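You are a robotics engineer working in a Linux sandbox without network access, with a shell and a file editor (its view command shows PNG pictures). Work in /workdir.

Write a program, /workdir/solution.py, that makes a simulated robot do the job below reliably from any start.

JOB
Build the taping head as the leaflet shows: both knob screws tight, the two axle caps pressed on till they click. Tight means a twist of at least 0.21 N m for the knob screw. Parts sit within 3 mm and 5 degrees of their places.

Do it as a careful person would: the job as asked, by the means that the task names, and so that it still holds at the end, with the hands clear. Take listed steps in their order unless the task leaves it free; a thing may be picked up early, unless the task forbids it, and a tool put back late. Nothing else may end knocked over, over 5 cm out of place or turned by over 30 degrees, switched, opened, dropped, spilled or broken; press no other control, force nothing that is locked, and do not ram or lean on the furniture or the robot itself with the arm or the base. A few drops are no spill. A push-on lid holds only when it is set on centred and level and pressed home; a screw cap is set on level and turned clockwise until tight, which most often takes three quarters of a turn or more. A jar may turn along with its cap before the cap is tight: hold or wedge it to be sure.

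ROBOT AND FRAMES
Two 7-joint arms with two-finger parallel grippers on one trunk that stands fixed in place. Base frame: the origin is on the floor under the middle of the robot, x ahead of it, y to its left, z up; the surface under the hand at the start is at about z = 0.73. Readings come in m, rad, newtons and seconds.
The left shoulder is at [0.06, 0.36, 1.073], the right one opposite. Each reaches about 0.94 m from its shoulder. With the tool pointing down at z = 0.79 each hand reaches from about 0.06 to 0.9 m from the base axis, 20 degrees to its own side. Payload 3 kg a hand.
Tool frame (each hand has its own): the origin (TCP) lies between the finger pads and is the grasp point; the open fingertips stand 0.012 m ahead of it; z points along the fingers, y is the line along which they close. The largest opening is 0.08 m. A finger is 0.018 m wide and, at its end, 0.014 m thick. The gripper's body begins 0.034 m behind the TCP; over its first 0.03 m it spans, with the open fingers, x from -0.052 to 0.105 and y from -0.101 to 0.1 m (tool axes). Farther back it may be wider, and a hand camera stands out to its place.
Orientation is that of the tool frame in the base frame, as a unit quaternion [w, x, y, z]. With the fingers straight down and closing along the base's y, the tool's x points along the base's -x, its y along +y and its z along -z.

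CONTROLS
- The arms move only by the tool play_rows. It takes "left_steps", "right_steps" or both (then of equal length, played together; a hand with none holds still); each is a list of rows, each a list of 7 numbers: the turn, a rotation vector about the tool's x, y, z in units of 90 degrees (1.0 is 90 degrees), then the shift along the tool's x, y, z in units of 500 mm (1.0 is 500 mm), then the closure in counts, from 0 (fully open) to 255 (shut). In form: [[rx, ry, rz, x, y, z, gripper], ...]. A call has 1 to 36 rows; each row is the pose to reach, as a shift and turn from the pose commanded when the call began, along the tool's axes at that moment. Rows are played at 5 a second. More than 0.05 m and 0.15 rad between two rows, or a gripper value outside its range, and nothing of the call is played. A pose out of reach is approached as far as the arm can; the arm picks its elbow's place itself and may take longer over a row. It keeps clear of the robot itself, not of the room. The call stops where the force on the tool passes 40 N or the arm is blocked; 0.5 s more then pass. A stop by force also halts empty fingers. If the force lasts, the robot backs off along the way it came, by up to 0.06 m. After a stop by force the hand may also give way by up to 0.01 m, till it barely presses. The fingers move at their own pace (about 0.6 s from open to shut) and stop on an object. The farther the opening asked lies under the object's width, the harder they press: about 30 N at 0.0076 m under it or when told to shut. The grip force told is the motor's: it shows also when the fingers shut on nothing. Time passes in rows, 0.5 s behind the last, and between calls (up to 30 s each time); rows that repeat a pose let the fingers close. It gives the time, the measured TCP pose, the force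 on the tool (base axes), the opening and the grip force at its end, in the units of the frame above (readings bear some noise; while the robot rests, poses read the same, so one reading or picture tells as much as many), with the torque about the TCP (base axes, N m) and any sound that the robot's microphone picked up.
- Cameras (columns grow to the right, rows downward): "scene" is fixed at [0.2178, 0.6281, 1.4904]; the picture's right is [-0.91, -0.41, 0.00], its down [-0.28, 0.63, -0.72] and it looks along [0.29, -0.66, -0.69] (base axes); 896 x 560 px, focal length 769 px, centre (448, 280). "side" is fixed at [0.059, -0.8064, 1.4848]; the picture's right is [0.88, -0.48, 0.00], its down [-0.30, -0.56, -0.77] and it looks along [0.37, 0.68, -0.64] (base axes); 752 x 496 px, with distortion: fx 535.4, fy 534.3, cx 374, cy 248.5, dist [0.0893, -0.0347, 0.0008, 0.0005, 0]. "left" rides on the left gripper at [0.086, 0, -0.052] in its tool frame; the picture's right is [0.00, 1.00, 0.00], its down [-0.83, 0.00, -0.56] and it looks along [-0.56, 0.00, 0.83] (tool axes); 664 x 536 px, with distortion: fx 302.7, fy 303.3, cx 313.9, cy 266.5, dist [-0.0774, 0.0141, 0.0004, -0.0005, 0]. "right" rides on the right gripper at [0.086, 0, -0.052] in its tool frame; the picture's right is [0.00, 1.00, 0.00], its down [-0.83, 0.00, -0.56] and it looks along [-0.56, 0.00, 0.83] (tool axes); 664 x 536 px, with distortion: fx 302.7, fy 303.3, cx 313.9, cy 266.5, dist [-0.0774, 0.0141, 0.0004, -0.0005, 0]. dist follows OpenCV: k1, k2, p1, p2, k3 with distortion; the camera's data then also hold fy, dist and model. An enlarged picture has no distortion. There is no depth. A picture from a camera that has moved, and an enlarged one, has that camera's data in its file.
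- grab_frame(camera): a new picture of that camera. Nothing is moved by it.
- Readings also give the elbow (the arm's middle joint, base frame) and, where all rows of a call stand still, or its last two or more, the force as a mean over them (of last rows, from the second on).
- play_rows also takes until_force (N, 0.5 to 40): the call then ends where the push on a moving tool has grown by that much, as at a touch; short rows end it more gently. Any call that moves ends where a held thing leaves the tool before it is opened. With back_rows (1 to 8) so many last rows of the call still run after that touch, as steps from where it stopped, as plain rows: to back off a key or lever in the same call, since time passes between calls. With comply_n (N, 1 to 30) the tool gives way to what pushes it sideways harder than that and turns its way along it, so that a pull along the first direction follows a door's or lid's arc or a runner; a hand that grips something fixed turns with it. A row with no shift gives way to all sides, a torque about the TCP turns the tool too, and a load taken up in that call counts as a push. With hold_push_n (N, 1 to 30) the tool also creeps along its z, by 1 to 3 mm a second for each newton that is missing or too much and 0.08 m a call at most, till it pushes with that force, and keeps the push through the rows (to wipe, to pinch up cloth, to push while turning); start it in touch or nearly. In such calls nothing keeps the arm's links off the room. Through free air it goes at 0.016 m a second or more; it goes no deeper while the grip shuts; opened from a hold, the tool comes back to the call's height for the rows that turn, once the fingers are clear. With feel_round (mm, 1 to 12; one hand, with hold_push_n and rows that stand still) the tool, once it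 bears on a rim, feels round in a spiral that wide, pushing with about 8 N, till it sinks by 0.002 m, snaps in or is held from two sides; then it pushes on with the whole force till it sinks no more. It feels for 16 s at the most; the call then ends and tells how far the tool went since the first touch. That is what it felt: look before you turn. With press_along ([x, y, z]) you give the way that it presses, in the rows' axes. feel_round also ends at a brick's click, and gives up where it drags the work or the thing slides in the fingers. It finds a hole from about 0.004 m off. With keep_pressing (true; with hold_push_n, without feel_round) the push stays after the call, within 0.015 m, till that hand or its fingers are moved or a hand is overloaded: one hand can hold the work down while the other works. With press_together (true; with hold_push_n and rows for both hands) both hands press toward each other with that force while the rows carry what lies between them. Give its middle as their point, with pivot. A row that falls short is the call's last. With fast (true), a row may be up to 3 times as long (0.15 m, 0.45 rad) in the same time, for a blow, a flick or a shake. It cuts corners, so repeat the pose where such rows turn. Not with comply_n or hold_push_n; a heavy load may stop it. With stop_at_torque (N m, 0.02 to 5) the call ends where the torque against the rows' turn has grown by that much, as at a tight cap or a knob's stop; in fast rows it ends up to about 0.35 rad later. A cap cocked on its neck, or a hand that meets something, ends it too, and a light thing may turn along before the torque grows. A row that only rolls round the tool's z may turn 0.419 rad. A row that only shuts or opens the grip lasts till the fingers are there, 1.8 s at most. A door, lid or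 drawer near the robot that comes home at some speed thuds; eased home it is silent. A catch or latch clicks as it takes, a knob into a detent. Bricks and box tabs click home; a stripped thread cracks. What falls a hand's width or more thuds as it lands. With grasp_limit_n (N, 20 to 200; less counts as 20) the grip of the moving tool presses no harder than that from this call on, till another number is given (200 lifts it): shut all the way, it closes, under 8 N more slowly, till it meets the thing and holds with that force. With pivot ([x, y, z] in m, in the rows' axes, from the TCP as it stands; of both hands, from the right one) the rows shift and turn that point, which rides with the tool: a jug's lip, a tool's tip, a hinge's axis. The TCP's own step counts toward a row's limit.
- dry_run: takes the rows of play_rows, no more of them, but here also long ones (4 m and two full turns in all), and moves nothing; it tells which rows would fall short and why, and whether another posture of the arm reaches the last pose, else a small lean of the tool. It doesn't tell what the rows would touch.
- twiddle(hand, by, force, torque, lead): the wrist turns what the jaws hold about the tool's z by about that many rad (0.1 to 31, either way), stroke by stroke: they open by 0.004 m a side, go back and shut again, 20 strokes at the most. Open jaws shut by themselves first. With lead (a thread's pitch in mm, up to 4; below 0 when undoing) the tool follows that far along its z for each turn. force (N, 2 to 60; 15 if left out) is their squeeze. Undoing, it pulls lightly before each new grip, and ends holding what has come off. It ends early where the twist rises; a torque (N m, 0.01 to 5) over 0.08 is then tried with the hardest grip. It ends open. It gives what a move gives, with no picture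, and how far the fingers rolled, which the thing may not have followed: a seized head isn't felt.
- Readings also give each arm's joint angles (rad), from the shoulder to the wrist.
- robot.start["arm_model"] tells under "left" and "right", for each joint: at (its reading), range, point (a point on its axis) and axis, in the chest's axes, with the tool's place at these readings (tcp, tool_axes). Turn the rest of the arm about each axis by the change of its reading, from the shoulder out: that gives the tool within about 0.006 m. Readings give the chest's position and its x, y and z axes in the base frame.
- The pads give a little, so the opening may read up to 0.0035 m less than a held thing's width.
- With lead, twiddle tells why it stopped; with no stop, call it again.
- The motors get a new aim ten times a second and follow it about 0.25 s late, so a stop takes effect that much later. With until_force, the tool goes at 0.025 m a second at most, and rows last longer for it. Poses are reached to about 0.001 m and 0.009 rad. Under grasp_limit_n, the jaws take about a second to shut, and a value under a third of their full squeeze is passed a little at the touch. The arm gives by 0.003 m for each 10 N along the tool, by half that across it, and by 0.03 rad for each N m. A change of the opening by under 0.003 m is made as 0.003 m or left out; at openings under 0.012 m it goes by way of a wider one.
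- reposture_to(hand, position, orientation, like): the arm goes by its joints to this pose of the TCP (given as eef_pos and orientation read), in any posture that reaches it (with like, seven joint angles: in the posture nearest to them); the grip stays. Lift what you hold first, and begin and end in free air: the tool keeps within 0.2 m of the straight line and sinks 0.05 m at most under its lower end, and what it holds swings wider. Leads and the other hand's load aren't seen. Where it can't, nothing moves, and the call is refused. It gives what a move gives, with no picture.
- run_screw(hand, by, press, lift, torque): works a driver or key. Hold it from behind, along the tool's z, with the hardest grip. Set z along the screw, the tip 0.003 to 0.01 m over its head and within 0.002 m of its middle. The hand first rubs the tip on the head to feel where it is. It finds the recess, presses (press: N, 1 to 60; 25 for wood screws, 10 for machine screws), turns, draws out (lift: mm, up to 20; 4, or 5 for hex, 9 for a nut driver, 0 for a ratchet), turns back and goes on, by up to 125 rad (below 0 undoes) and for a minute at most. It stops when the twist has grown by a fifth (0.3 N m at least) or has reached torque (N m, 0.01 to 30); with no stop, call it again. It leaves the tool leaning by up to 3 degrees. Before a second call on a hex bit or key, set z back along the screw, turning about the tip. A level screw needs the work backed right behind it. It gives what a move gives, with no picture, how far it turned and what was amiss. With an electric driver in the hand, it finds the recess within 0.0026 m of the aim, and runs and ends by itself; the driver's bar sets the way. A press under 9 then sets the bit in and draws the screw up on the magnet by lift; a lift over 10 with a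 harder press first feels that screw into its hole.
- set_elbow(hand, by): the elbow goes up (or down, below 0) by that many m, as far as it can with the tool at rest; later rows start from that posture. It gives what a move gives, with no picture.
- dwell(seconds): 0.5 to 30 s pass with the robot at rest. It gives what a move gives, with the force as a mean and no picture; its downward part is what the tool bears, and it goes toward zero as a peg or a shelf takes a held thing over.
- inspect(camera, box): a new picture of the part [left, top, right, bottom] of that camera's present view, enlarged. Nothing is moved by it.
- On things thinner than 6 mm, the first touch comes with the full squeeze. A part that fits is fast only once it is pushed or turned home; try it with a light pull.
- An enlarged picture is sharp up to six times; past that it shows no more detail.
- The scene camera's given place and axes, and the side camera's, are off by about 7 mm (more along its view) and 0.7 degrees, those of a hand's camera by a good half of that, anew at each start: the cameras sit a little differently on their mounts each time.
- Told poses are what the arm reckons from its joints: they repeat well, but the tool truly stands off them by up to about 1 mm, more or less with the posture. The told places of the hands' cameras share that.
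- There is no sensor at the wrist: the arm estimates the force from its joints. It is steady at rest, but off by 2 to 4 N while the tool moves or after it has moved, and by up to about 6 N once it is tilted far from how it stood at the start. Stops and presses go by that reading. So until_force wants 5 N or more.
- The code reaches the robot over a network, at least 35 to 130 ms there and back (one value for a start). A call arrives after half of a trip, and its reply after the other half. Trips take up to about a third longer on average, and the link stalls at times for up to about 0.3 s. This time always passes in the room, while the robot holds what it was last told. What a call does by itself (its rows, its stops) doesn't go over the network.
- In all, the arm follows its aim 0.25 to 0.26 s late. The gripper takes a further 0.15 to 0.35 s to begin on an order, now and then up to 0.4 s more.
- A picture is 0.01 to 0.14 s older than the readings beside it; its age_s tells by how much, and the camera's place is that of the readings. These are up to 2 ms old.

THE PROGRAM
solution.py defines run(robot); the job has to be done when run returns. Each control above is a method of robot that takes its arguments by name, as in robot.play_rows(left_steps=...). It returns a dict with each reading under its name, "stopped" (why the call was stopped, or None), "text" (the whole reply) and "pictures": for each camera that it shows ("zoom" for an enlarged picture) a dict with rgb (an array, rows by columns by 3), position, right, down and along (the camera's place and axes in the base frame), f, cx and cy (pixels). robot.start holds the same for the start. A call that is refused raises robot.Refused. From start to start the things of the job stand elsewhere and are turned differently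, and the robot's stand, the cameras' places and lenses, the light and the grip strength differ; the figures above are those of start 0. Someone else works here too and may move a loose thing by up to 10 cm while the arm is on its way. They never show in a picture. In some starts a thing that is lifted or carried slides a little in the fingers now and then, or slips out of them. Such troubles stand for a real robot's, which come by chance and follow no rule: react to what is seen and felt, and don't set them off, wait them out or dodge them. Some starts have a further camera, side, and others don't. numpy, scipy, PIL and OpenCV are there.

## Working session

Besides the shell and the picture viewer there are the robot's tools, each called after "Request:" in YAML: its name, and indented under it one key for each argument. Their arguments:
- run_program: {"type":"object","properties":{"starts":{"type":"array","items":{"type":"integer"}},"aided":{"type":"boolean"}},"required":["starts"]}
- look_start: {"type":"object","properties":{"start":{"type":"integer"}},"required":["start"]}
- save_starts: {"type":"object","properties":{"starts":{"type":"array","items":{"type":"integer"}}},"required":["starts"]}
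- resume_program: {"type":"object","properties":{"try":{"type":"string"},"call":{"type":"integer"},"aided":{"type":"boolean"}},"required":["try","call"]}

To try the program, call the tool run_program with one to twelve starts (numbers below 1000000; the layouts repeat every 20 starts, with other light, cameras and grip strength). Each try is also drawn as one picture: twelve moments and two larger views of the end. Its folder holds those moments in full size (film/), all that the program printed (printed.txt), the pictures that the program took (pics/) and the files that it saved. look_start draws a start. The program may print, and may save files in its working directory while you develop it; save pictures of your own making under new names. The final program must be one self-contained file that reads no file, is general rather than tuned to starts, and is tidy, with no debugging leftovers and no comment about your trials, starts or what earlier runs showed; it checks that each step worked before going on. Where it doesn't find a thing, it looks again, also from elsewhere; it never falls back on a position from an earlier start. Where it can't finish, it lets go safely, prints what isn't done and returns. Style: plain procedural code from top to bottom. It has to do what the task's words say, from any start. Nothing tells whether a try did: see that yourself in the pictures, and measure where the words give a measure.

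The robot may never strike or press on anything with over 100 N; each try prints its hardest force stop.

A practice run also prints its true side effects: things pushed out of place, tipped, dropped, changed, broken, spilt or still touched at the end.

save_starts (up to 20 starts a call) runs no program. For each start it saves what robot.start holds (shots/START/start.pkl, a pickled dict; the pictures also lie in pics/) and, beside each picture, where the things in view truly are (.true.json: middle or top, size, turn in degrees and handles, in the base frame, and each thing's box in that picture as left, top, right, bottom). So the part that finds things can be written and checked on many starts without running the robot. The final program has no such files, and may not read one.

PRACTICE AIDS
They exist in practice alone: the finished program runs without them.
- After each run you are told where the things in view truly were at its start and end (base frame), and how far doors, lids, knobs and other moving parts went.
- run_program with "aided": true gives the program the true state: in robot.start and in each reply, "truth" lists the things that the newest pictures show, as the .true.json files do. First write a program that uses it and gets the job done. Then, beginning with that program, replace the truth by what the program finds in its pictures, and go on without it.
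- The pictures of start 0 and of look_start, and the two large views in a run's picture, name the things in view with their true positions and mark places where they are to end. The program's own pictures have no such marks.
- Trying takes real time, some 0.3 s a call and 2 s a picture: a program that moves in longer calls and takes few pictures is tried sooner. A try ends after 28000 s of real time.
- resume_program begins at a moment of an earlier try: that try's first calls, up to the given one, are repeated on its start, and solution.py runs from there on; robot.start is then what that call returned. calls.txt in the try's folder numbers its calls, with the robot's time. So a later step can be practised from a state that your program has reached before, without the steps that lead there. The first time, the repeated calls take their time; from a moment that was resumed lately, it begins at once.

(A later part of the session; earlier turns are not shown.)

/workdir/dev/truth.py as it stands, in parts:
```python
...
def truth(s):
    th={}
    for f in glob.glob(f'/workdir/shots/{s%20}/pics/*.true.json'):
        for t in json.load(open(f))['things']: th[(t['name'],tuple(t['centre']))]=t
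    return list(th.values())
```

```bash
cd /workdir; cat src/10_base.py
```

```text
"""Builds the taping head of the leaflet.

The parts are found and measured by fitting edge models to the pictures of the
hand cameras. Every part is looked at before it is taken, again in the fingers
over its seat, and once more after it has been let go.
Poses are 4 x 4 matrices in metres; the models are written in millimetres.
"""
import itertools

import cv2
import numpy as np
from scipy.optimize import least_squares
from scipy.spatial.transform import Rotation

MM = 0.001
DEG = np.pi / 180
TABLE_Z = 0.73
HANDS = ("left", "right")
UP = np.array([0.0, 0.0, 1.0])


# ---------------------------------------------------------------- geometry

def pose(position=(0, 0, 0), rotation=np.eye(3)):
    T = np.eye(4)
    T[:3, :3] = rotation
    T[:3, 3] = position
    return T


def turn(axes, angles):
    return Rotation.from_euler(axes, angles).as_matrix()


def twist(x):
    return pose(x[:3], Rotation.from_rotvec(x[3:]).as_matrix())


def untwist(T):
    return np.r_[T[:3, 3], Rotation.from_matrix(T[:3, :3]).as_rotvec()]


def inv(T):
    return pose(-T[:3, :3].T @ T[:3, 3], T[:3, :3].T)


def carry(T, points):
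    return np.asarray(points, float) @ T[:3, :3].T + T[:3, 3]


def raised(T, height):
    return pose(height * UP) @ T


def norm(a):
    return np.linalg.norm(a, axis=-1)


def unit(a):
    return a / np.maximum(norm(a), 1e-12)[..., None]


def wrap(angle):
    return (angle + np.pi) % (2 * np.pi) - np.pi


def heading(vector):
    return np.arctan2(vector[1], vector[0])


def lean(T):
    """Angle between the z axis of a pose and the vertical, up or down."""
    return np.arccos(min(1.0, abs(T[2, 2])))


def pointing(yaw, tilt=0.0):
    """Tool rotation with the fingers down; a positive tilt lifts the camera."""
    return turn("ZY", [yaw, np.pi + tilt])


# ------------------------------------------------------------------ models
# A piece is (edges, planes). A row of edges holds a point, the edge's
# direction, the normals of the two faces that meet there, and its type.

SMOOTH, CREASE, BORE = 0, 1, 2


def circle(radius, z, at=(0, 0), sides=32):
    a = np.arange(sides) * 2 * np.pi / sides
    return np.c_[at[0] + radius * np.cos(a), at[1] + radius * np.sin(a), np.full(sides, z)]


def rounded(length, width, radius, z, at=(0, 0), steps=4):
    corners = []
    for k, (sx, sy) in enumerate([(1, 1), (-1, 1), (-1, -1), (1, -1)]):
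        a = np.linspace(k, k + 1, steps) * np.pi / 2
        corners.append(np.c_[at[0] + sx * (length / 2 - radius) + radius * np.cos(a),
                             at[1] + sy * (width / 2 - radius) + radius * np.sin(a), np.full(steps, z)])
    return np.vstack(corners)


def edge_points(a, b, face_a, face_b, step):
    a, b, face_a, face_b = (q.reshape(-1, 3) for q in (a, b, face_a, face_b))
    counts = np.maximum(1, np.round(norm(b - a) / step)).astype(int)
    i = np.repeat(np.arange(len(a)), counts)
    along = np.concatenate([(np.arange(n) + 0.5) / n for n in counts])[:, None]
    kind = np.where((face_a * face_b).sum(1) < np.cos(40 * DEG), CREASE, SMOOTH)
    return np.c_[a[i] + along * (b - a)[i], unit(b - a)[i], face_a[i], face_b[i], kind[i]]


def solid(rings, step=3.0):
    """Convex body through level rings of points, from bottom to top."""
    rings = np.array(rings, float)
    following = np.roll(rings, -1, 1)
    sides = unit(np.cross(following[:-1] - rings[:-1], rings[1:] - rings[:-1]))
    lid = np.broadcast_to(UP, sides[:1].shape)
    faces = np.concatenate([-lid, sides, lid])
    edges = np.vstack([edge_points(rings, following, faces[:-1], faces[1:], step),
                       edge_points(rings[:-1], rings[1:], np.roll(sides, 1, 1), sides, step)])
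    offsets = np.r_[(sides * rings[:-1]).sum(2).ravel(), -rings[0, 0, 2], rings[-1, 0, 2]]
    return edges, np.c_[np.vstack([sides.reshape(-1, 3), -UP, UP]), offsets]


def lathe(profile, at=(0, 0), sides=32, step=3.0):
    return solid([circle(r, z, at, sides) for r, z in profile], step)


def slab(length, width, radius, bottom, top, at=(0, 0), step=4.0):
    return solid([rounded(length, width, radius, z, at) for z in (bottom, top)], step)


def bore(radius, z, at=(0, 0), facing=1):
    points = circle(radius, z, at, 20)
    normal = np.broadcast_to(facing * UP, points.shape)
    along = unit(np.cross(UP, points - [*at, z]))
    return np.c_[points, along, normal, normal, np.full(len(points), BORE)], None


def tube(radius, height, hole):
    profile = [(radius - 0.8, 0), (radius, 0.8), (radius, height - 0.8), (radius - 0.8, height)]
    return [lathe(profile), bore(hole, height - 1.5), bore(hole, 1.5, facing=-1)]


def skin(edges, planes):
    """Points all over a piece: its edges, and a grid on its top face."""
    low, high = edges[:, :3].min(0), edges[:, :3].max(0)
    x, y = np.meshgrid(np.arange(low[0], high[0], 8.0), np.arange(low[1], high[1], 8.0))
    grid = np.c_[x.ravel(), y.ravel(), np.full(x.size, high[2])]
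    grid = grid[(grid @ planes[:, :3].T <= planes[:, 3] + 0.01).all(1)]
    points = np.vstack([edges[:, :3], grid])
    return points[np.unique(np.round(points / 4), axis=0, return_index=True)[1]]


def model(*pieces):
    edges = np.vstack([e for e, _ in pieces])
    edges[:, :3] *= MM
    bodies = [(e, p) for e, p in pieces if p is not None]
    low, high = edges[:, :3].min(0), edges[:, :3].max(0)
    return {"edges": edges, "planes": [p * [1, 1, 1, MM] for _, p in bodies],
            "skin": np.vstack([skin(e, p) for e, p in bodies]) * MM,
            "middle": (low + high) / 2, "radius": norm(edges[:, :3] - (low + high) / 2).max(),
            "height": high[2]}


GUIDE_PINS = [(-88, 42), (-12, 44), (-56, -6)]
CHUTE_PINS = [(-20, -46), (16, -46)]
PRESS_PIN = (44, 10)
WIPER_PIN = (92, -38)
PINS = GUIDE_PINS + CHUTE_PINS + [PRESS_PIN, WIPER_PIN]
POSTS = [(-98, -48), (98, 48)]
BLOCK_HOLES = [(-32, 0), (32, 0)]
HANDLE = (-10, -2)
DECK, POST_TOP, PIN_TOP, PLATE_TOP, BLOCK_TOP = 12, 79.5, 95, 85, 30
SHANK = 12
EASEL_LEAN = 60 * DEG
CHUTE_OUTLINE = [(-29, -9), (29, -9)] + [(x, 12 - 9.6 * (x / 29) ** 2) for x in np.linspace(29, -29, 9)]

MODELS = {
    "frame": model(slab(230, 130, 12, 4, DECK),
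                   *[lathe([(4, DECK), (4, PIN_TOP - 1.6), (2.4, PIN_TOP)], p, 16, 6) for p in PINS],
                   *[lathe([(7, DECK), (7, POST_TOP)], p, 24, 6) for p in POSTS]),
    "plate": model(slab(230, 130, 12, 0, 5), slab(44, 16, 3, 5, 30, HANDLE, 3),
                   *[bore(4.9, 5, p) for p in PINS + POSTS]),
    "block": model(slab(108, 44, 4, 0, BLOCK_TOP), *[bore(4.7, BLOCK_TOP - 1, p) for p in BLOCK_HOLES]),
    "easel": model(slab(412, 293, 1, -2, 0, (0, 146.5), 8)),
    "guide": model(*tube(12, 66, 4.4)),
    "wiper": model(*tube(17, 66, 4.4)),
    "press": model(*tube(24, 57, 8.4)),
    "sleeve": model(*tube(11, 68, 7.45)),
    "bush": model(lathe([(14.2, 0), (15, 0.8), (15, 4.2), (14.2, 5)]), lathe([(7.9, 5), (7.9, 17.2), (7.1, 18)]),
                  bore(4.4, 16.8), bore(4.4, 1.2, facing=-1)),
    "chute": model(solid([np.c_[CHUTE_OUTLINE, np.full(11, z)] for z in (0, 66)]),
                   *[bore(4.45, z, (x, 0), f) for x in (-18, 18) for z, f in ((64.7, 1), (1.3, -1))]),
    "screw": model(lathe([(3.6, 0), (3.6, SHANK)], sides=16, step=2), lathe([(8, SHANK), (8, 21.5)], step=2),
                   lathe([(12.3, 21.5), (13.8, 23), (13.8, 33.5), (12.3, 35)], step=2)),
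    "cap": model(lathe([(9, 0), (9, 13), (6, 16)], step=2)),
}

# Boxes that enclose the hand, in its tool frame: low corner, high corner.
HAND_BOXES = [((-21, -102, -128), (21, 102, -34)),
              ((-53, -18, -82), (-21, 18, -42)),
              ((73, -16, -84), (108, 16, -47)),
              ((21, -8, -100), (80, 8, -64)),
              ((-50, -50, -160), (50, 50, -95)),
              ((-75, -75, -290), (75, 75, -150))]
FINGER_BOXES = [((-9, 0, -10), (9, 15, 12)), ((-10, 3, -18), (10, 21, -10)), ((-11, 8, -34), (11, 27, -18))]


def hand_boxes(opening):
    """Low and high corners of the six finger boxes and of the hand's other boxes."""
    finger = np.array(FINGER_BOXES) * MM + [0, opening / 2, 0]
    return np.concatenate([finger, np.sort(finger * [1, -1, 1], axis=1), np.array(HAND_BOXES) * MM])


# ------------------------------------------------------------------- state

ARMS = {}      # per hand: tool pose, opening, closure, camera mount, what it holds
THINGS = []    # per thing: kind, pose, and the host and seat once it is fitted
```

```bash
cd /workdir; cat src/20_vision.py; cat src/30_motion.py; cat dev/e5.py; cat dev/build.py; cat dev/show.py; cat dev/truth.py
```

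```text
# ---------------------------------------------------------------- pictures

CAMERA_ON_TOOL = pose([0.0864, 0, -0.0528], np.array([[0, 1, 0], [-0.8269, 0, -0.5623], [-0.5623, 0, 0.8269]]).T)


def told_tool(picture):
    axes = Rotation.from_matrix(np.array([picture["right"], picture["down"], picture["along"]]).T)
    return pose(picture["position"], axes.as_matrix()) @ inv(CAMERA_ON_TOOL)


def intrinsics(picture):
    return np.array([[picture["f"], 0, picture["cx"] - 0.5],
                     [0, picture.get("fy", picture["f"]), picture["cy"] - 0.5], [0, 0, 1]])


def make_view(hand, picture, opening):
    K, image = intrinsics(picture), picture["rgb"]
    if picture.get("dist") is not None:
        image = cv2.undistort(image, K, np.asarray(picture["dist"], float))
    image = cv2.GaussianBlur(image.astype(np.float32), (0, 0), 0.8)
    grain = np.median(norm(image[::4, 2::4] - image[::4, :-2:4])) / 2
    return {"hand": hand, "image": image, "K": K, "tool": told_tool(picture), "opening": opening,
            "faint": max(2.5, 2.5 * grain)}


def camera(view):
    return view["tool"] @ ARMS[view["hand"]]["mount"]


def project(view, points):
    x = carry(inv(camera(view)), points) @ view["K"].T
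    return x[..., :2] / np.maximum(x[..., 2:], 1e-3)


def skin_of(thing):
    return carry(thing["T"], MODELS[thing["kind"]]["skin"])


def middle(thing):
    return carry(thing["T"], MODELS[thing["kind"]]["middle"])


def zoom_box(hand, points, margin):
    """Box of the hand camera's picture that holds these points with a margin round them."""
    arm = ARMS[hand]
    x = carry(inv(arm["tool"] @ arm["mount"]), points)
    x[:, 2] = np.maximum(x[:, 2], 0.03)
    x[:, :2] = np.clip(x[:, :2], -1.3 * x[:, 2:], 1.3 * x[:, 2:])
    uv = cv2.projectPoints(x, np.zeros(3), np.zeros(3), arm["K"], arm["dist"])[0][:, 0]
    size = arm["size"]
    low, high = np.clip(uv.min(0), 0, size), np.clip(uv.max(0), 0, size)
    extent = high - low + 2 * margin * arm["K"][0, 0] / x[:, 2].mean()
    half = size / 2 * np.clip((extent / size).max(), 1 / 6, 1)
    centre = np.clip((low + high) / 2, half, size - half)
    return [int(v) for v in (*(centre - half), *(centre + half))]


def look(robot, hand, points=None, margin=0.012):
    """A picture from the hand's camera, enlarged on the points if any are given."""
    arm = ARMS[hand]
    if points is None:
        picture = robot.grab_frame(camera=hand)["pictures"][hand]
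    else:
        picture = robot.inspect(camera=hand, box=zoom_box(hand, points, margin))["pictures"]["zoom"]
    view = make_view(hand, picture, arm["opening"])
    arm["tool"] = view["tool"]
    return view


# ------------------------------------------------------------ edge fitting

def behind(points, eye, bodies, slack=0.3 * MM):
    """Which points are hidden from the eye by one of the convex bodies."""
    hidden = np.zeros(len(points), bool)
    for planes in bodies:
        a = points @ planes[:, :3].T - planes[:, 3] + slack
        b = planes[:, :3] @ eye - planes[:, 3] + slack
        t = a / np.where(a == b, 1e-12, a - b)
        enter = np.where((a > 0) & (b <= 0), t, 0).max(1)
        leave = np.where((a <= 0) & (b > 0), t, 1).min(1)
        hidden |= (enter < leave) & ~((a > 0) & (b > 0)).any(1)
    return hidden


def covered(points, view, others):
    """Which points the fingers or other things hide, or the picture leaves out."""
    eye = camera(view)[:3, 3]
    uv = project(view, points)
    hidden = ((uv < 6) | (uv > np.array(view["image"].shape[1::-1]) - 7)).any(1)
    boxes = [np.c_[np.vstack([-np.eye(3), np.eye(3)]), np.r_[-low, high]]
             for low, high in hand_boxes(view["opening"])[:7]]
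    back = inv(view["tool"])
    hidden |= behind(carry(back, points), carry(back, eye), boxes, -0.5 * MM)
    rays = unit(points - eye)
    for thing in others:
        shape, back = MODELS[thing["kind"]], inv(thing["T"])
        near = np.nonzero(~hidden & (norm(np.cross(rays, middle(thing) - eye)) < shape["radius"]))[0]
        if len(near):
            hidden[near] = behind(carry(back, points[near]), carry(back, eye), shape["planes"], -0.2 * MM)
    return hidden


def visible_edges(kind, T, view, others):
    shape = MODELS[kind]
    edges = shape["edges"]
    eye = carry(inv(T), camera(view)[:3, 3])
    rays = eye - edges[:, :3]
    front_a, front_b = (edges[:, 6:9] * rays).sum(1) > 0, (edges[:, 9:12] * rays).sum(1) > 0
    keep = (front_a != front_b) | (front_a & front_b & (edges[:, 12] != SMOOTH))
    edges, rays = edges[keep], unit(rays[keep])
    lifted = edges[:, :3] + 0.004 * rays * (edges[:, 12:] == BORE)
    keep = ~behind(lifted, eye, shape["planes"])
    keep[keep] = ~covered(carry(T, lifted[keep]), view, others)
    return edges[keep]


def find_edges(view, points, directions, reach):
    """Searches the picture across model edges.

    Gives, for each point, the direction in space across its edge, how far that
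    way the picture's edge lies, its strength, and the size of a pixel there.
    """
    C = camera(view)
    uv = project(view, points)
    along = unit(project(view, points + 1e-4 * directions) - uv)
    across = along[:, ::-1] * [1, -1]
    normal = unit(np.cross(points - C[:3, 3], directions))
    gain = ((project(view, points + 1e-4 * normal) - uv) * across).sum(1) / 1e-4
    span = max(1.5, reach * np.median(np.abs(gain)))
    steps = np.arange(-np.ceil(1.5 * span) - 1, np.ceil(1.5 * span) + 1.1, 0.5)
    line = uv[:, None] + steps[None, :, None] * across[:, None]
    profile = sum(cv2.remap(view["image"], (line + k * along[:, None]).astype(np.float32), None,
                            cv2.INTER_LINEAR, borderMode=cv2.BORDER_REPLICATE) for k in (-1.5, 0, 1.5)) / 3
    slope = norm(profile[:, 2:] - profile[:, :-2])
    before, here, after, steps = slope[:, :-2], slope[:, 1:-1], slope[:, 2:], steps[2:-2]
    peaks = (here >= after) & (here > before) & (here > view["faint"])
    merit = peaks * np.sqrt(here) * np.exp(-0.5 * (steps / span) ** 2)
    best = np.arange(len(points)), merit.argmax(1)
    bend = np.minimum(before[best] - 2 * here[best] + after[best], -1e-6)
    shift = steps[best[1]] + 0.5 * np.clip(0.5 * (before[best] - after[best]) / bend, -1, 1)
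    return normal, shift / gain, here[best] * peaks[best] / view["faint"], 1 / np.abs(gain)


def measure(T, edges, views, reach):
    """find_edges over several views, with the points in front."""
    found = []
    for view, e in zip(views, edges):
        if len(e):
            points = carry(T, e[:, :3])
            found.append((points, *find_edges(view, points, e[:, 3:6] @ T[:3, :3].T, reach)))
    return [np.concatenate(column) for column in zip(*found)]


def support(kind, T, views, others=()):
    """Share of the model's visible edge points that the pictures show, and their number."""
    edges = [visible_edges(kind, T, view, others) for view in views]
    count = sum(len(e) for e in edges)
    if not count:
        return 0.0, 0
    _, _, offset, strength, pixel = measure(T, edges, views, 0.4 * MM)
    return np.mean((strength > 0) & (np.abs(offset) < np.maximum(0.5 * MM, 0.9 * pixel))), count


def fit(kind, start, views, freedom, reaches, others=(), axes=np.eye(3)):
    """Pose that lays the model's edges on the pictures', and its support.

    freedom: how far the pose may stray from the start, along and about the
    axes, in mm and degrees. reaches: the search range of each round, in mm.
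    """
    freedom = np.asarray(freedom, float) * np.repeat([MM, DEG], 3)
    pivot = pose(carry(start, MODELS[kind]["middle"]), axes)
    x, T = np.zeros(6), start
    for reach in np.asarray(reaches) * MM:
        edges = [visible_edges(kind, T, view, others) for view in views]
        if sum(len(e) for e in edges) < 8:
            return T, 0.0
        points, normal, offset, strength, pixel = measure(T, edges, views, reach)
        arms = points - carry(T, MODELS[kind]["middle"])
        J = np.c_[normal @ axes, np.cross(arms, normal) @ axes] * freedom
        sigma = np.maximum(0.5 * pixel, max(0.12 * MM, 0.4 * reach))
        step = np.zeros(6)
        for _ in range(6):
            weight = np.minimum(strength / 4, 1) / (sigma ** 2 + (offset - J @ step) ** 2) / 4
            step = np.linalg.solve(J.T @ (J * weight[:, None]) + np.eye(6), J.T @ (weight * offset) - x)
        x = x + step
        T = pivot @ twist(x * freedom) @ inv(pivot) @ start
    return T, support(kind, T, views, others)[0]


# ------------------------------------------------------------------ motion

SHOULDER = {"left": np.array([0.06, 0.36, 1.073]), "right": np.array([0.06, -0.36, 1.073])}
SIDE = {"left": 1, "right": -1}
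WRIST_RANGE = 150 * DEG
FULL_OPENING = 0.08


def read_arms(reply):
    for hand, arm in ARMS.items():
        w, x, y, z = reply[hand + "_orientation"]
        arm["tool"] = pose(reply[hand + "_eef_pos"], Rotation.from_quat([x, y, z, w]).as_matrix()) @ arm["trim"]
        arm["tool"][:3, 3] += arm["bias"]
        arm["opening"] = reply[hand + "_finger_gap"]
        arm["force"] = np.array(reply[hand + "_wrist_force"])
    return reply


def set_up(robot):
    ARMS.clear()
    THINGS.clear()
    for hand in HANDS:
        picture = robot.start["pictures"][hand]
        ARMS[hand] = {"closure": 0, "mount": CAMERA_ON_TOOL, "held": None, "trim": np.eye(4),
                      "bias": told_tool(picture)[:3, 3] - robot.start[hand + "_eef_pos"],
                      "K": intrinsics(picture), "dist": np.asarray(picture.get("dist", np.zeros(5)), float),
                      "size": np.array(picture["rgb"].shape[1::-1])}
    read_arms(robot.start)


def bearing(hand, position):
    return heading(position - SHOULDER[hand])


def mid_yaw(hand, position):
    """Yaw of the tool at which the wrist stands in the middle of its range."""
    return bearing(hand, position) - SIDE[hand] * 45 * DEG


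def yaw_of(hand, T):
    """The tool's yaw, counted the way that the wrist can turn."""
    centre = mid_yaw(hand, T[:3, 3])
    return centre + wrap(heading(T[:2, 1]) - np.pi / 2 - centre)


def strain(hand, T):
    """How awkward a pose is for the arm: 0 when easy, 1 at its limits, more beyond."""
    wrist = carry(T, [0, 0, -0.207]) - SHOULDER[hand]
    axial = wrist @ T[:3, 2]
    span = np.hypot(axial, np.sqrt(wrist @ wrist - axial ** 2) - 0.088)
    roll = abs(yaw_of(hand, T) - mid_yaw(hand, T[:3, 3]))
    return max(0, (span - 0.64) / 0.072, (0.26 - span) / 0.13, (roll - 100 * DEG) / (WRIST_RANGE - 100 * DEG))


def between(A, B, step=0.045, angle=0.14):
    """Poses along the straight way from A to B, without A."""
    x = untwist(inv(A) @ B)
    n = int(max(norm(x[:3]) / step, norm(x[3:]) / angle)) + 1
    return [A @ twist(x * (i + 1) / n) for i in range(n)]


def swing(hand, A, B):
    """Poses from A to B that turn the wrist within its range and keep off the shoulder."""
    yaws = yaw_of(hand, A), yaw_of(hand, B)
    plain = [pose(rotation=turn("z", -yaw) @ T[:3, :3]) for yaw, T in zip(yaws, (A, B))]
    nod = untwist(inv(plain[0]) @ plain[1])
    radii = [norm((T[:3, 3] - SHOULDER[hand])[:2]) for T in (A, B)]
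    n = int(max(norm(B[:3, 3] - A[:3, 3]) / 0.04, (abs(yaws[1] - yaws[0]) + norm(nod)) / 0.135)) + 1
    poses = []
    for t in np.arange(1, n + 1) / n:
        position = (1 - t) * A[:3, 3] + t * B[:3, 3]
        out = (position - SHOULDER[hand])[:2]
        least = min(0.36, (1 - t) * radii[0] + t * radii[1])
        position[:2] += unit(out) * max(0, least - norm(out))
        poses.append(pose(position, turn("z", (1 - t) * yaws[0] + t * yaws[1])) @ plain[0] @ twist(t * nod))
    return poses


def rows_for(hand, poses, closure):
    back = inv(ARMS[hand]["tool"])
    steps = (untwist(back @ T) for T in poses)
    return [[*map(float, x[3:] / (np.pi / 2)), *map(float, x[:3] / 0.5), closure] for x in steps]


def calls_for(hand, poses):
    """Splits a way into calls: at most 30 rows, and well under half a turn each."""
    calls, first = [[]], ARMS[hand]["tool"]
    for T in poses:
        if len(calls[-1]) == 30 or norm(untwist(inv(first) @ T)[3:]) > 2.7:
            first = calls[-1][-1]
            calls.append([])
        calls[-1].append(T)
    return calls


def closure_for(opening):
    return int(round(255 * (1 - np.clip(opening / FULL_OPENING, 0, 1))))


def play(robot, hand, poses, opening=None, rest=0, **options):
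    """Moves the hand through the poses. Gives the last reply."""
    arm = ARMS[hand]
    if opening is not None:
        arm["closure"] = closure_for(opening)
    calls = calls_for(hand, poses)
    calls[-1] += [calls[-1][-1]] * rest
    for call in calls:
        reply = read_arms(robot.play_rows(**{hand + "_steps": rows_for(hand, call, arm["closure"])}, **options))
        if reply["stopped"] or not arrived(hand, call[-1], 0.004):
            break
    return reply


def arrived(hand, T, within=0.002):
    x = untwist(inv(T) @ ARMS[hand]["tool"])
    return norm(x[:3]) < within and norm(x[3:]) < 10 * within
import pickle
def run(robot):
    set_up(robot); LOG=[]
    fr=[t for t in robot.start['truth'] if t['name']=='head frame'][0]['centre']
    def go(h,T):
        A=ARMS[h]['tool']; r=play(robot,h,swing(h,A,T),rest=2)
        if not arrived(h,T): print('short',h,T[:3,3],r['stopped'],r[h+'_joint angles'])
    def snap(h,tag,pts=None):
        p=robot.grab_frame(camera=h)['pictures'][h] if pts is None else robot.inspect(camera=h,box=zoom_box(h,pts,0.012))['pictures']['zoom']
        p.update(hand=h,tag=tag,gap=ARMS[h]['opening']); LOG.append(p)
    park=lambda h: pose([0.30,SIDE[h]*0.64,1.04],pointing(0))
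    for h in HANDS:
        play(robot,h,between(ARMS[h]['tool'],pose([*ARMS[h]['tool'][:2,3],1.06],pointing(0))))
    go('right',park('right'))
    for h in HANDS:
        s=SIDE[h]
        for x,y in [(0.44,0.40),(0.66,0.38),(0.66,0.12),(0.42,0.10)]:
            go(h,pose([x,s*y-0.04,1.04],pointing(0,15*DEG))); snap(h,'survey')
        out=(np.array(fr)-SHOULDER[h])[:2]; p=SHOULDER[h][:2]+unit(out)*min(norm(out),0.68); p=np.r_[p,0.98]
        pts=np.array([[fr[0]+a,fr[1]+b,z] for a in(-.11,.11) for b in(-.11,.11) for z in(.74,.80)])
        for yaw,tilt in[(130,0),(65,-12),(0,15),(-60,0),(-120,0)]:
            go(h,pose(p,pointing(mid_yaw(h,p)+s*yaw*DEG,tilt*DEG))); snap(h,'cal',pts)
        go(h,raised(ARMS[h]['tool'],0.06)); go(h,park(h))
    pickle.dump(LOG,open('log.pkl','wb'))
import sys,glob
core=''.join(open(f).read() for f in sorted(glob.glob('/workdir/src/*.py')))
open('/workdir/dev/core.py','w').write(core)
extra=''.join('\n'+open('/workdir/dev/'+f).read() for f in sys.argv[1:])
open('/workdir/solution.py','w').write(core+extra)
import pickle,cv2,numpy as np,sys
run=sys.argv[1]; idx=[int(i) for i in sys.argv[2].split(',')]; cols=int(sys.argv[3]) if len(sys.argv)>3 else 3
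sc=float(sys.argv[4]) if len(sys.argv)>4 else 1
L=pickle.load(open(f'runs/{run}/log.pkl','rb'))
ims=[]
for i in idx:
    im=cv2.resize(L[i]['rgb'][:,:,::-1],(664,536)).copy(); cv2.putText(im,f"{i} {L[i].get('tag','')}",(5,20),0,0.6,(255,0,255),2); ims.append(im)
while len(ims)%cols: ims.append(np.zeros_like(ims[0]))
o=np.vstack([np.hstack(ims[i:i+cols]) for i in range(0,len(ims),cols)])
cv2.imwrite('dev/v.png',cv2.resize(o,None,fx=sc,fy=sc,interpolation=cv2.INTER_AREA))
import json,glob,numpy as np
def truth(s):
    th={}
    for f in glob.glob(f'/workdir/shots/{s%20}/pics/*.true.json'):
        for t in json.load(open(f))['things']: th[(t['name'],tuple(t['centre']))]=t
    return list(th.values())
```

```bash
cd /workdir; python dev/show.py 009_start21 0,1,2,3,9,10,11,12 4 0.75; cat runs/009_start21/printed.txt | head -50; python -c "
import pickle
L=pickle.load(open('runs/009_start21/log.pkl','rb'))
print(len(L)); print({k:(v if k!='rgb' else v.shape) for k,v in L[0].items()})
"; python -c "
import sys; sys.path.insert(0,'dev')
from truth import *
for t in truth(1): print(t)
"
```

```text
18
{'position': array([0.37  , 0.3607, 1.1129]), 'right': array([ 0.0016,  1.    , -0.0013]), 'down': array([ 0.9443, -0.001 ,  0.3291]), 'along': array([ 0.3291, -0.0018, -0.9443]), 'f': 302.7, 'cx': 313.9, 'cy': 266.5, 'fy': 303.3, 'dist': array([-0.0774,  0.0141,  0.0004, -0.0005,  0.    ]), 'model': 'radial', 'age_s': 0.035, 'rgb': (536, 664, 3), 'hand': 'left', 'tag': 'survey', 'gap': 0.0799}
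{'name': 'head frame', 'centre': [0.442, -0.01, 0.778], 'size': [0.23, 0.13, 0.095], 'yaw': 91.0, 'tilt': 0, 'foot_top_z': [0.73, 0.825], 'box': [-40, -23, 109, 70]}
{'name': 'spacer sleeve', 'centre': [0.423, 0.381, 0.764], 'size': [0.022, 0.022, 0.068], 'yaw': -168.0, 'tilt': 0, 'foot_top_z': [0.73, 0.798]}
{'name': 'spacer sleeve', 'centre': [0.567, 0.071, 0.764], 'size': [0.022, 0.022, 0.068], 'yaw': 18.0, 'tilt': 0, 'foot_top_z': [0.73, 0.798], 'box': [51, 110, 112, 145]}
{'name': 'guide roller', 'centre': [0.554, 0.25, 0.763], 'size': [0.024, 0.024, 0.066], 'yaw': 62.0, 'tilt': 0, 'foot_top_z': [0.73, 0.796], 'box': [227, 91, 262, 125]}
{'name': 'guide roller', 'centre': [0.603, -0.039, 0.763], 'size': [0.024, 0.024, 0.066], 'yaw': -14.0, 'tilt': 0, 'foot_top_z': [0.73, 0.796], 'box': [-28, 146, 40, 184]}
{'name': 'guide roller', 'centre': [0.703, 0.215, 0.763], 'size': [0.024, 0.024, 0.066], 'yaw': 39.0, 'tilt': 0, 'foot_top_z': [0.73, 0.796], 'box': [217, 217, 247, 257]}
{'name': 'wiper roller', 'centre': [0.454, 0.325, 0.763], 'size': [0.034, 0.034, 0.066], 'yaw': -173.0, 'tilt': 0, 'foot_top_z': [0.73, 0.796], 'box': [300, -30, 345, 12]}
{'name': 'press roller', 'centre': [0.478, 0.175, 0.758], 'size': [0.048, 0.048, 0.057], 'yaw': 20.0, 'tilt': 0, 'foot_top_z': [0.73, 0.787], 'box': [112, -22, 195, 54]}
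{'name': 'flanged bush', 'centre': [0.337, 0.025, 0.739], 'size': [0.03, 0.03, 0.018], 'yaw': 26.0, 'tilt': 0, 'foot_top_z': [0.73, 0.748]}
{'name': 'flanged bush', 'centre': [0.367, 0.151, 0.739], 'size': [0.03, 0.03, 0.018], 'yaw': -102.0, 'tilt': 180, 'foot_top_z': [0.73, 0.748]}
{'name': 'tape chute', 'centre': [0.348, 0.257, 0.763], 'size': [0.058, 0.021, 0.066], 'yaw': 26.0, 'tilt': 0, 'foot_top_z': [0.73, 0.796]}
{'name': 'cover plate', 'centre': [0.376, -0.314, 0.746], 'size': [0.23, 0.13, 0.031], 'yaw': -92.0, 'tilt': 0, 'foot_top_z': [0.73, 0.761]}
{'name': 'knob screw', 'centre': [0.542, -0.243, 0.74], 'size': [0.028, 0.028, 0.035], 'yaw': -42.0, 'tilt': 65, 'foot_top_z': [0.72, 0.76]}
{'name': 'knob screw', 'centre': [0.575, -0.2, 0.74], 'size': [0.028, 0.028, 0.035], 'yaw': -151.0, 'tilt': 65, 'foot_top_z': [0.716, 0.765]}
{'name': 'axle cap', 'centre': [0.599, 0.014, 0.738], 'size': [0.018, 0.018, 0.016], 'yaw': 147.0, 'tilt': 0, 'foot_top_z': [0.73, 0.746], 'box': [53, 143, 75, 162]}
{'name': 'axle cap', 'centre': [0.461, -0.163, 0.738], 'size': [0.018, 0.018, 0.016], 'yaw': -30.0, 'tilt': 0, 'foot_top_z': [0.73, 0.746]}
```

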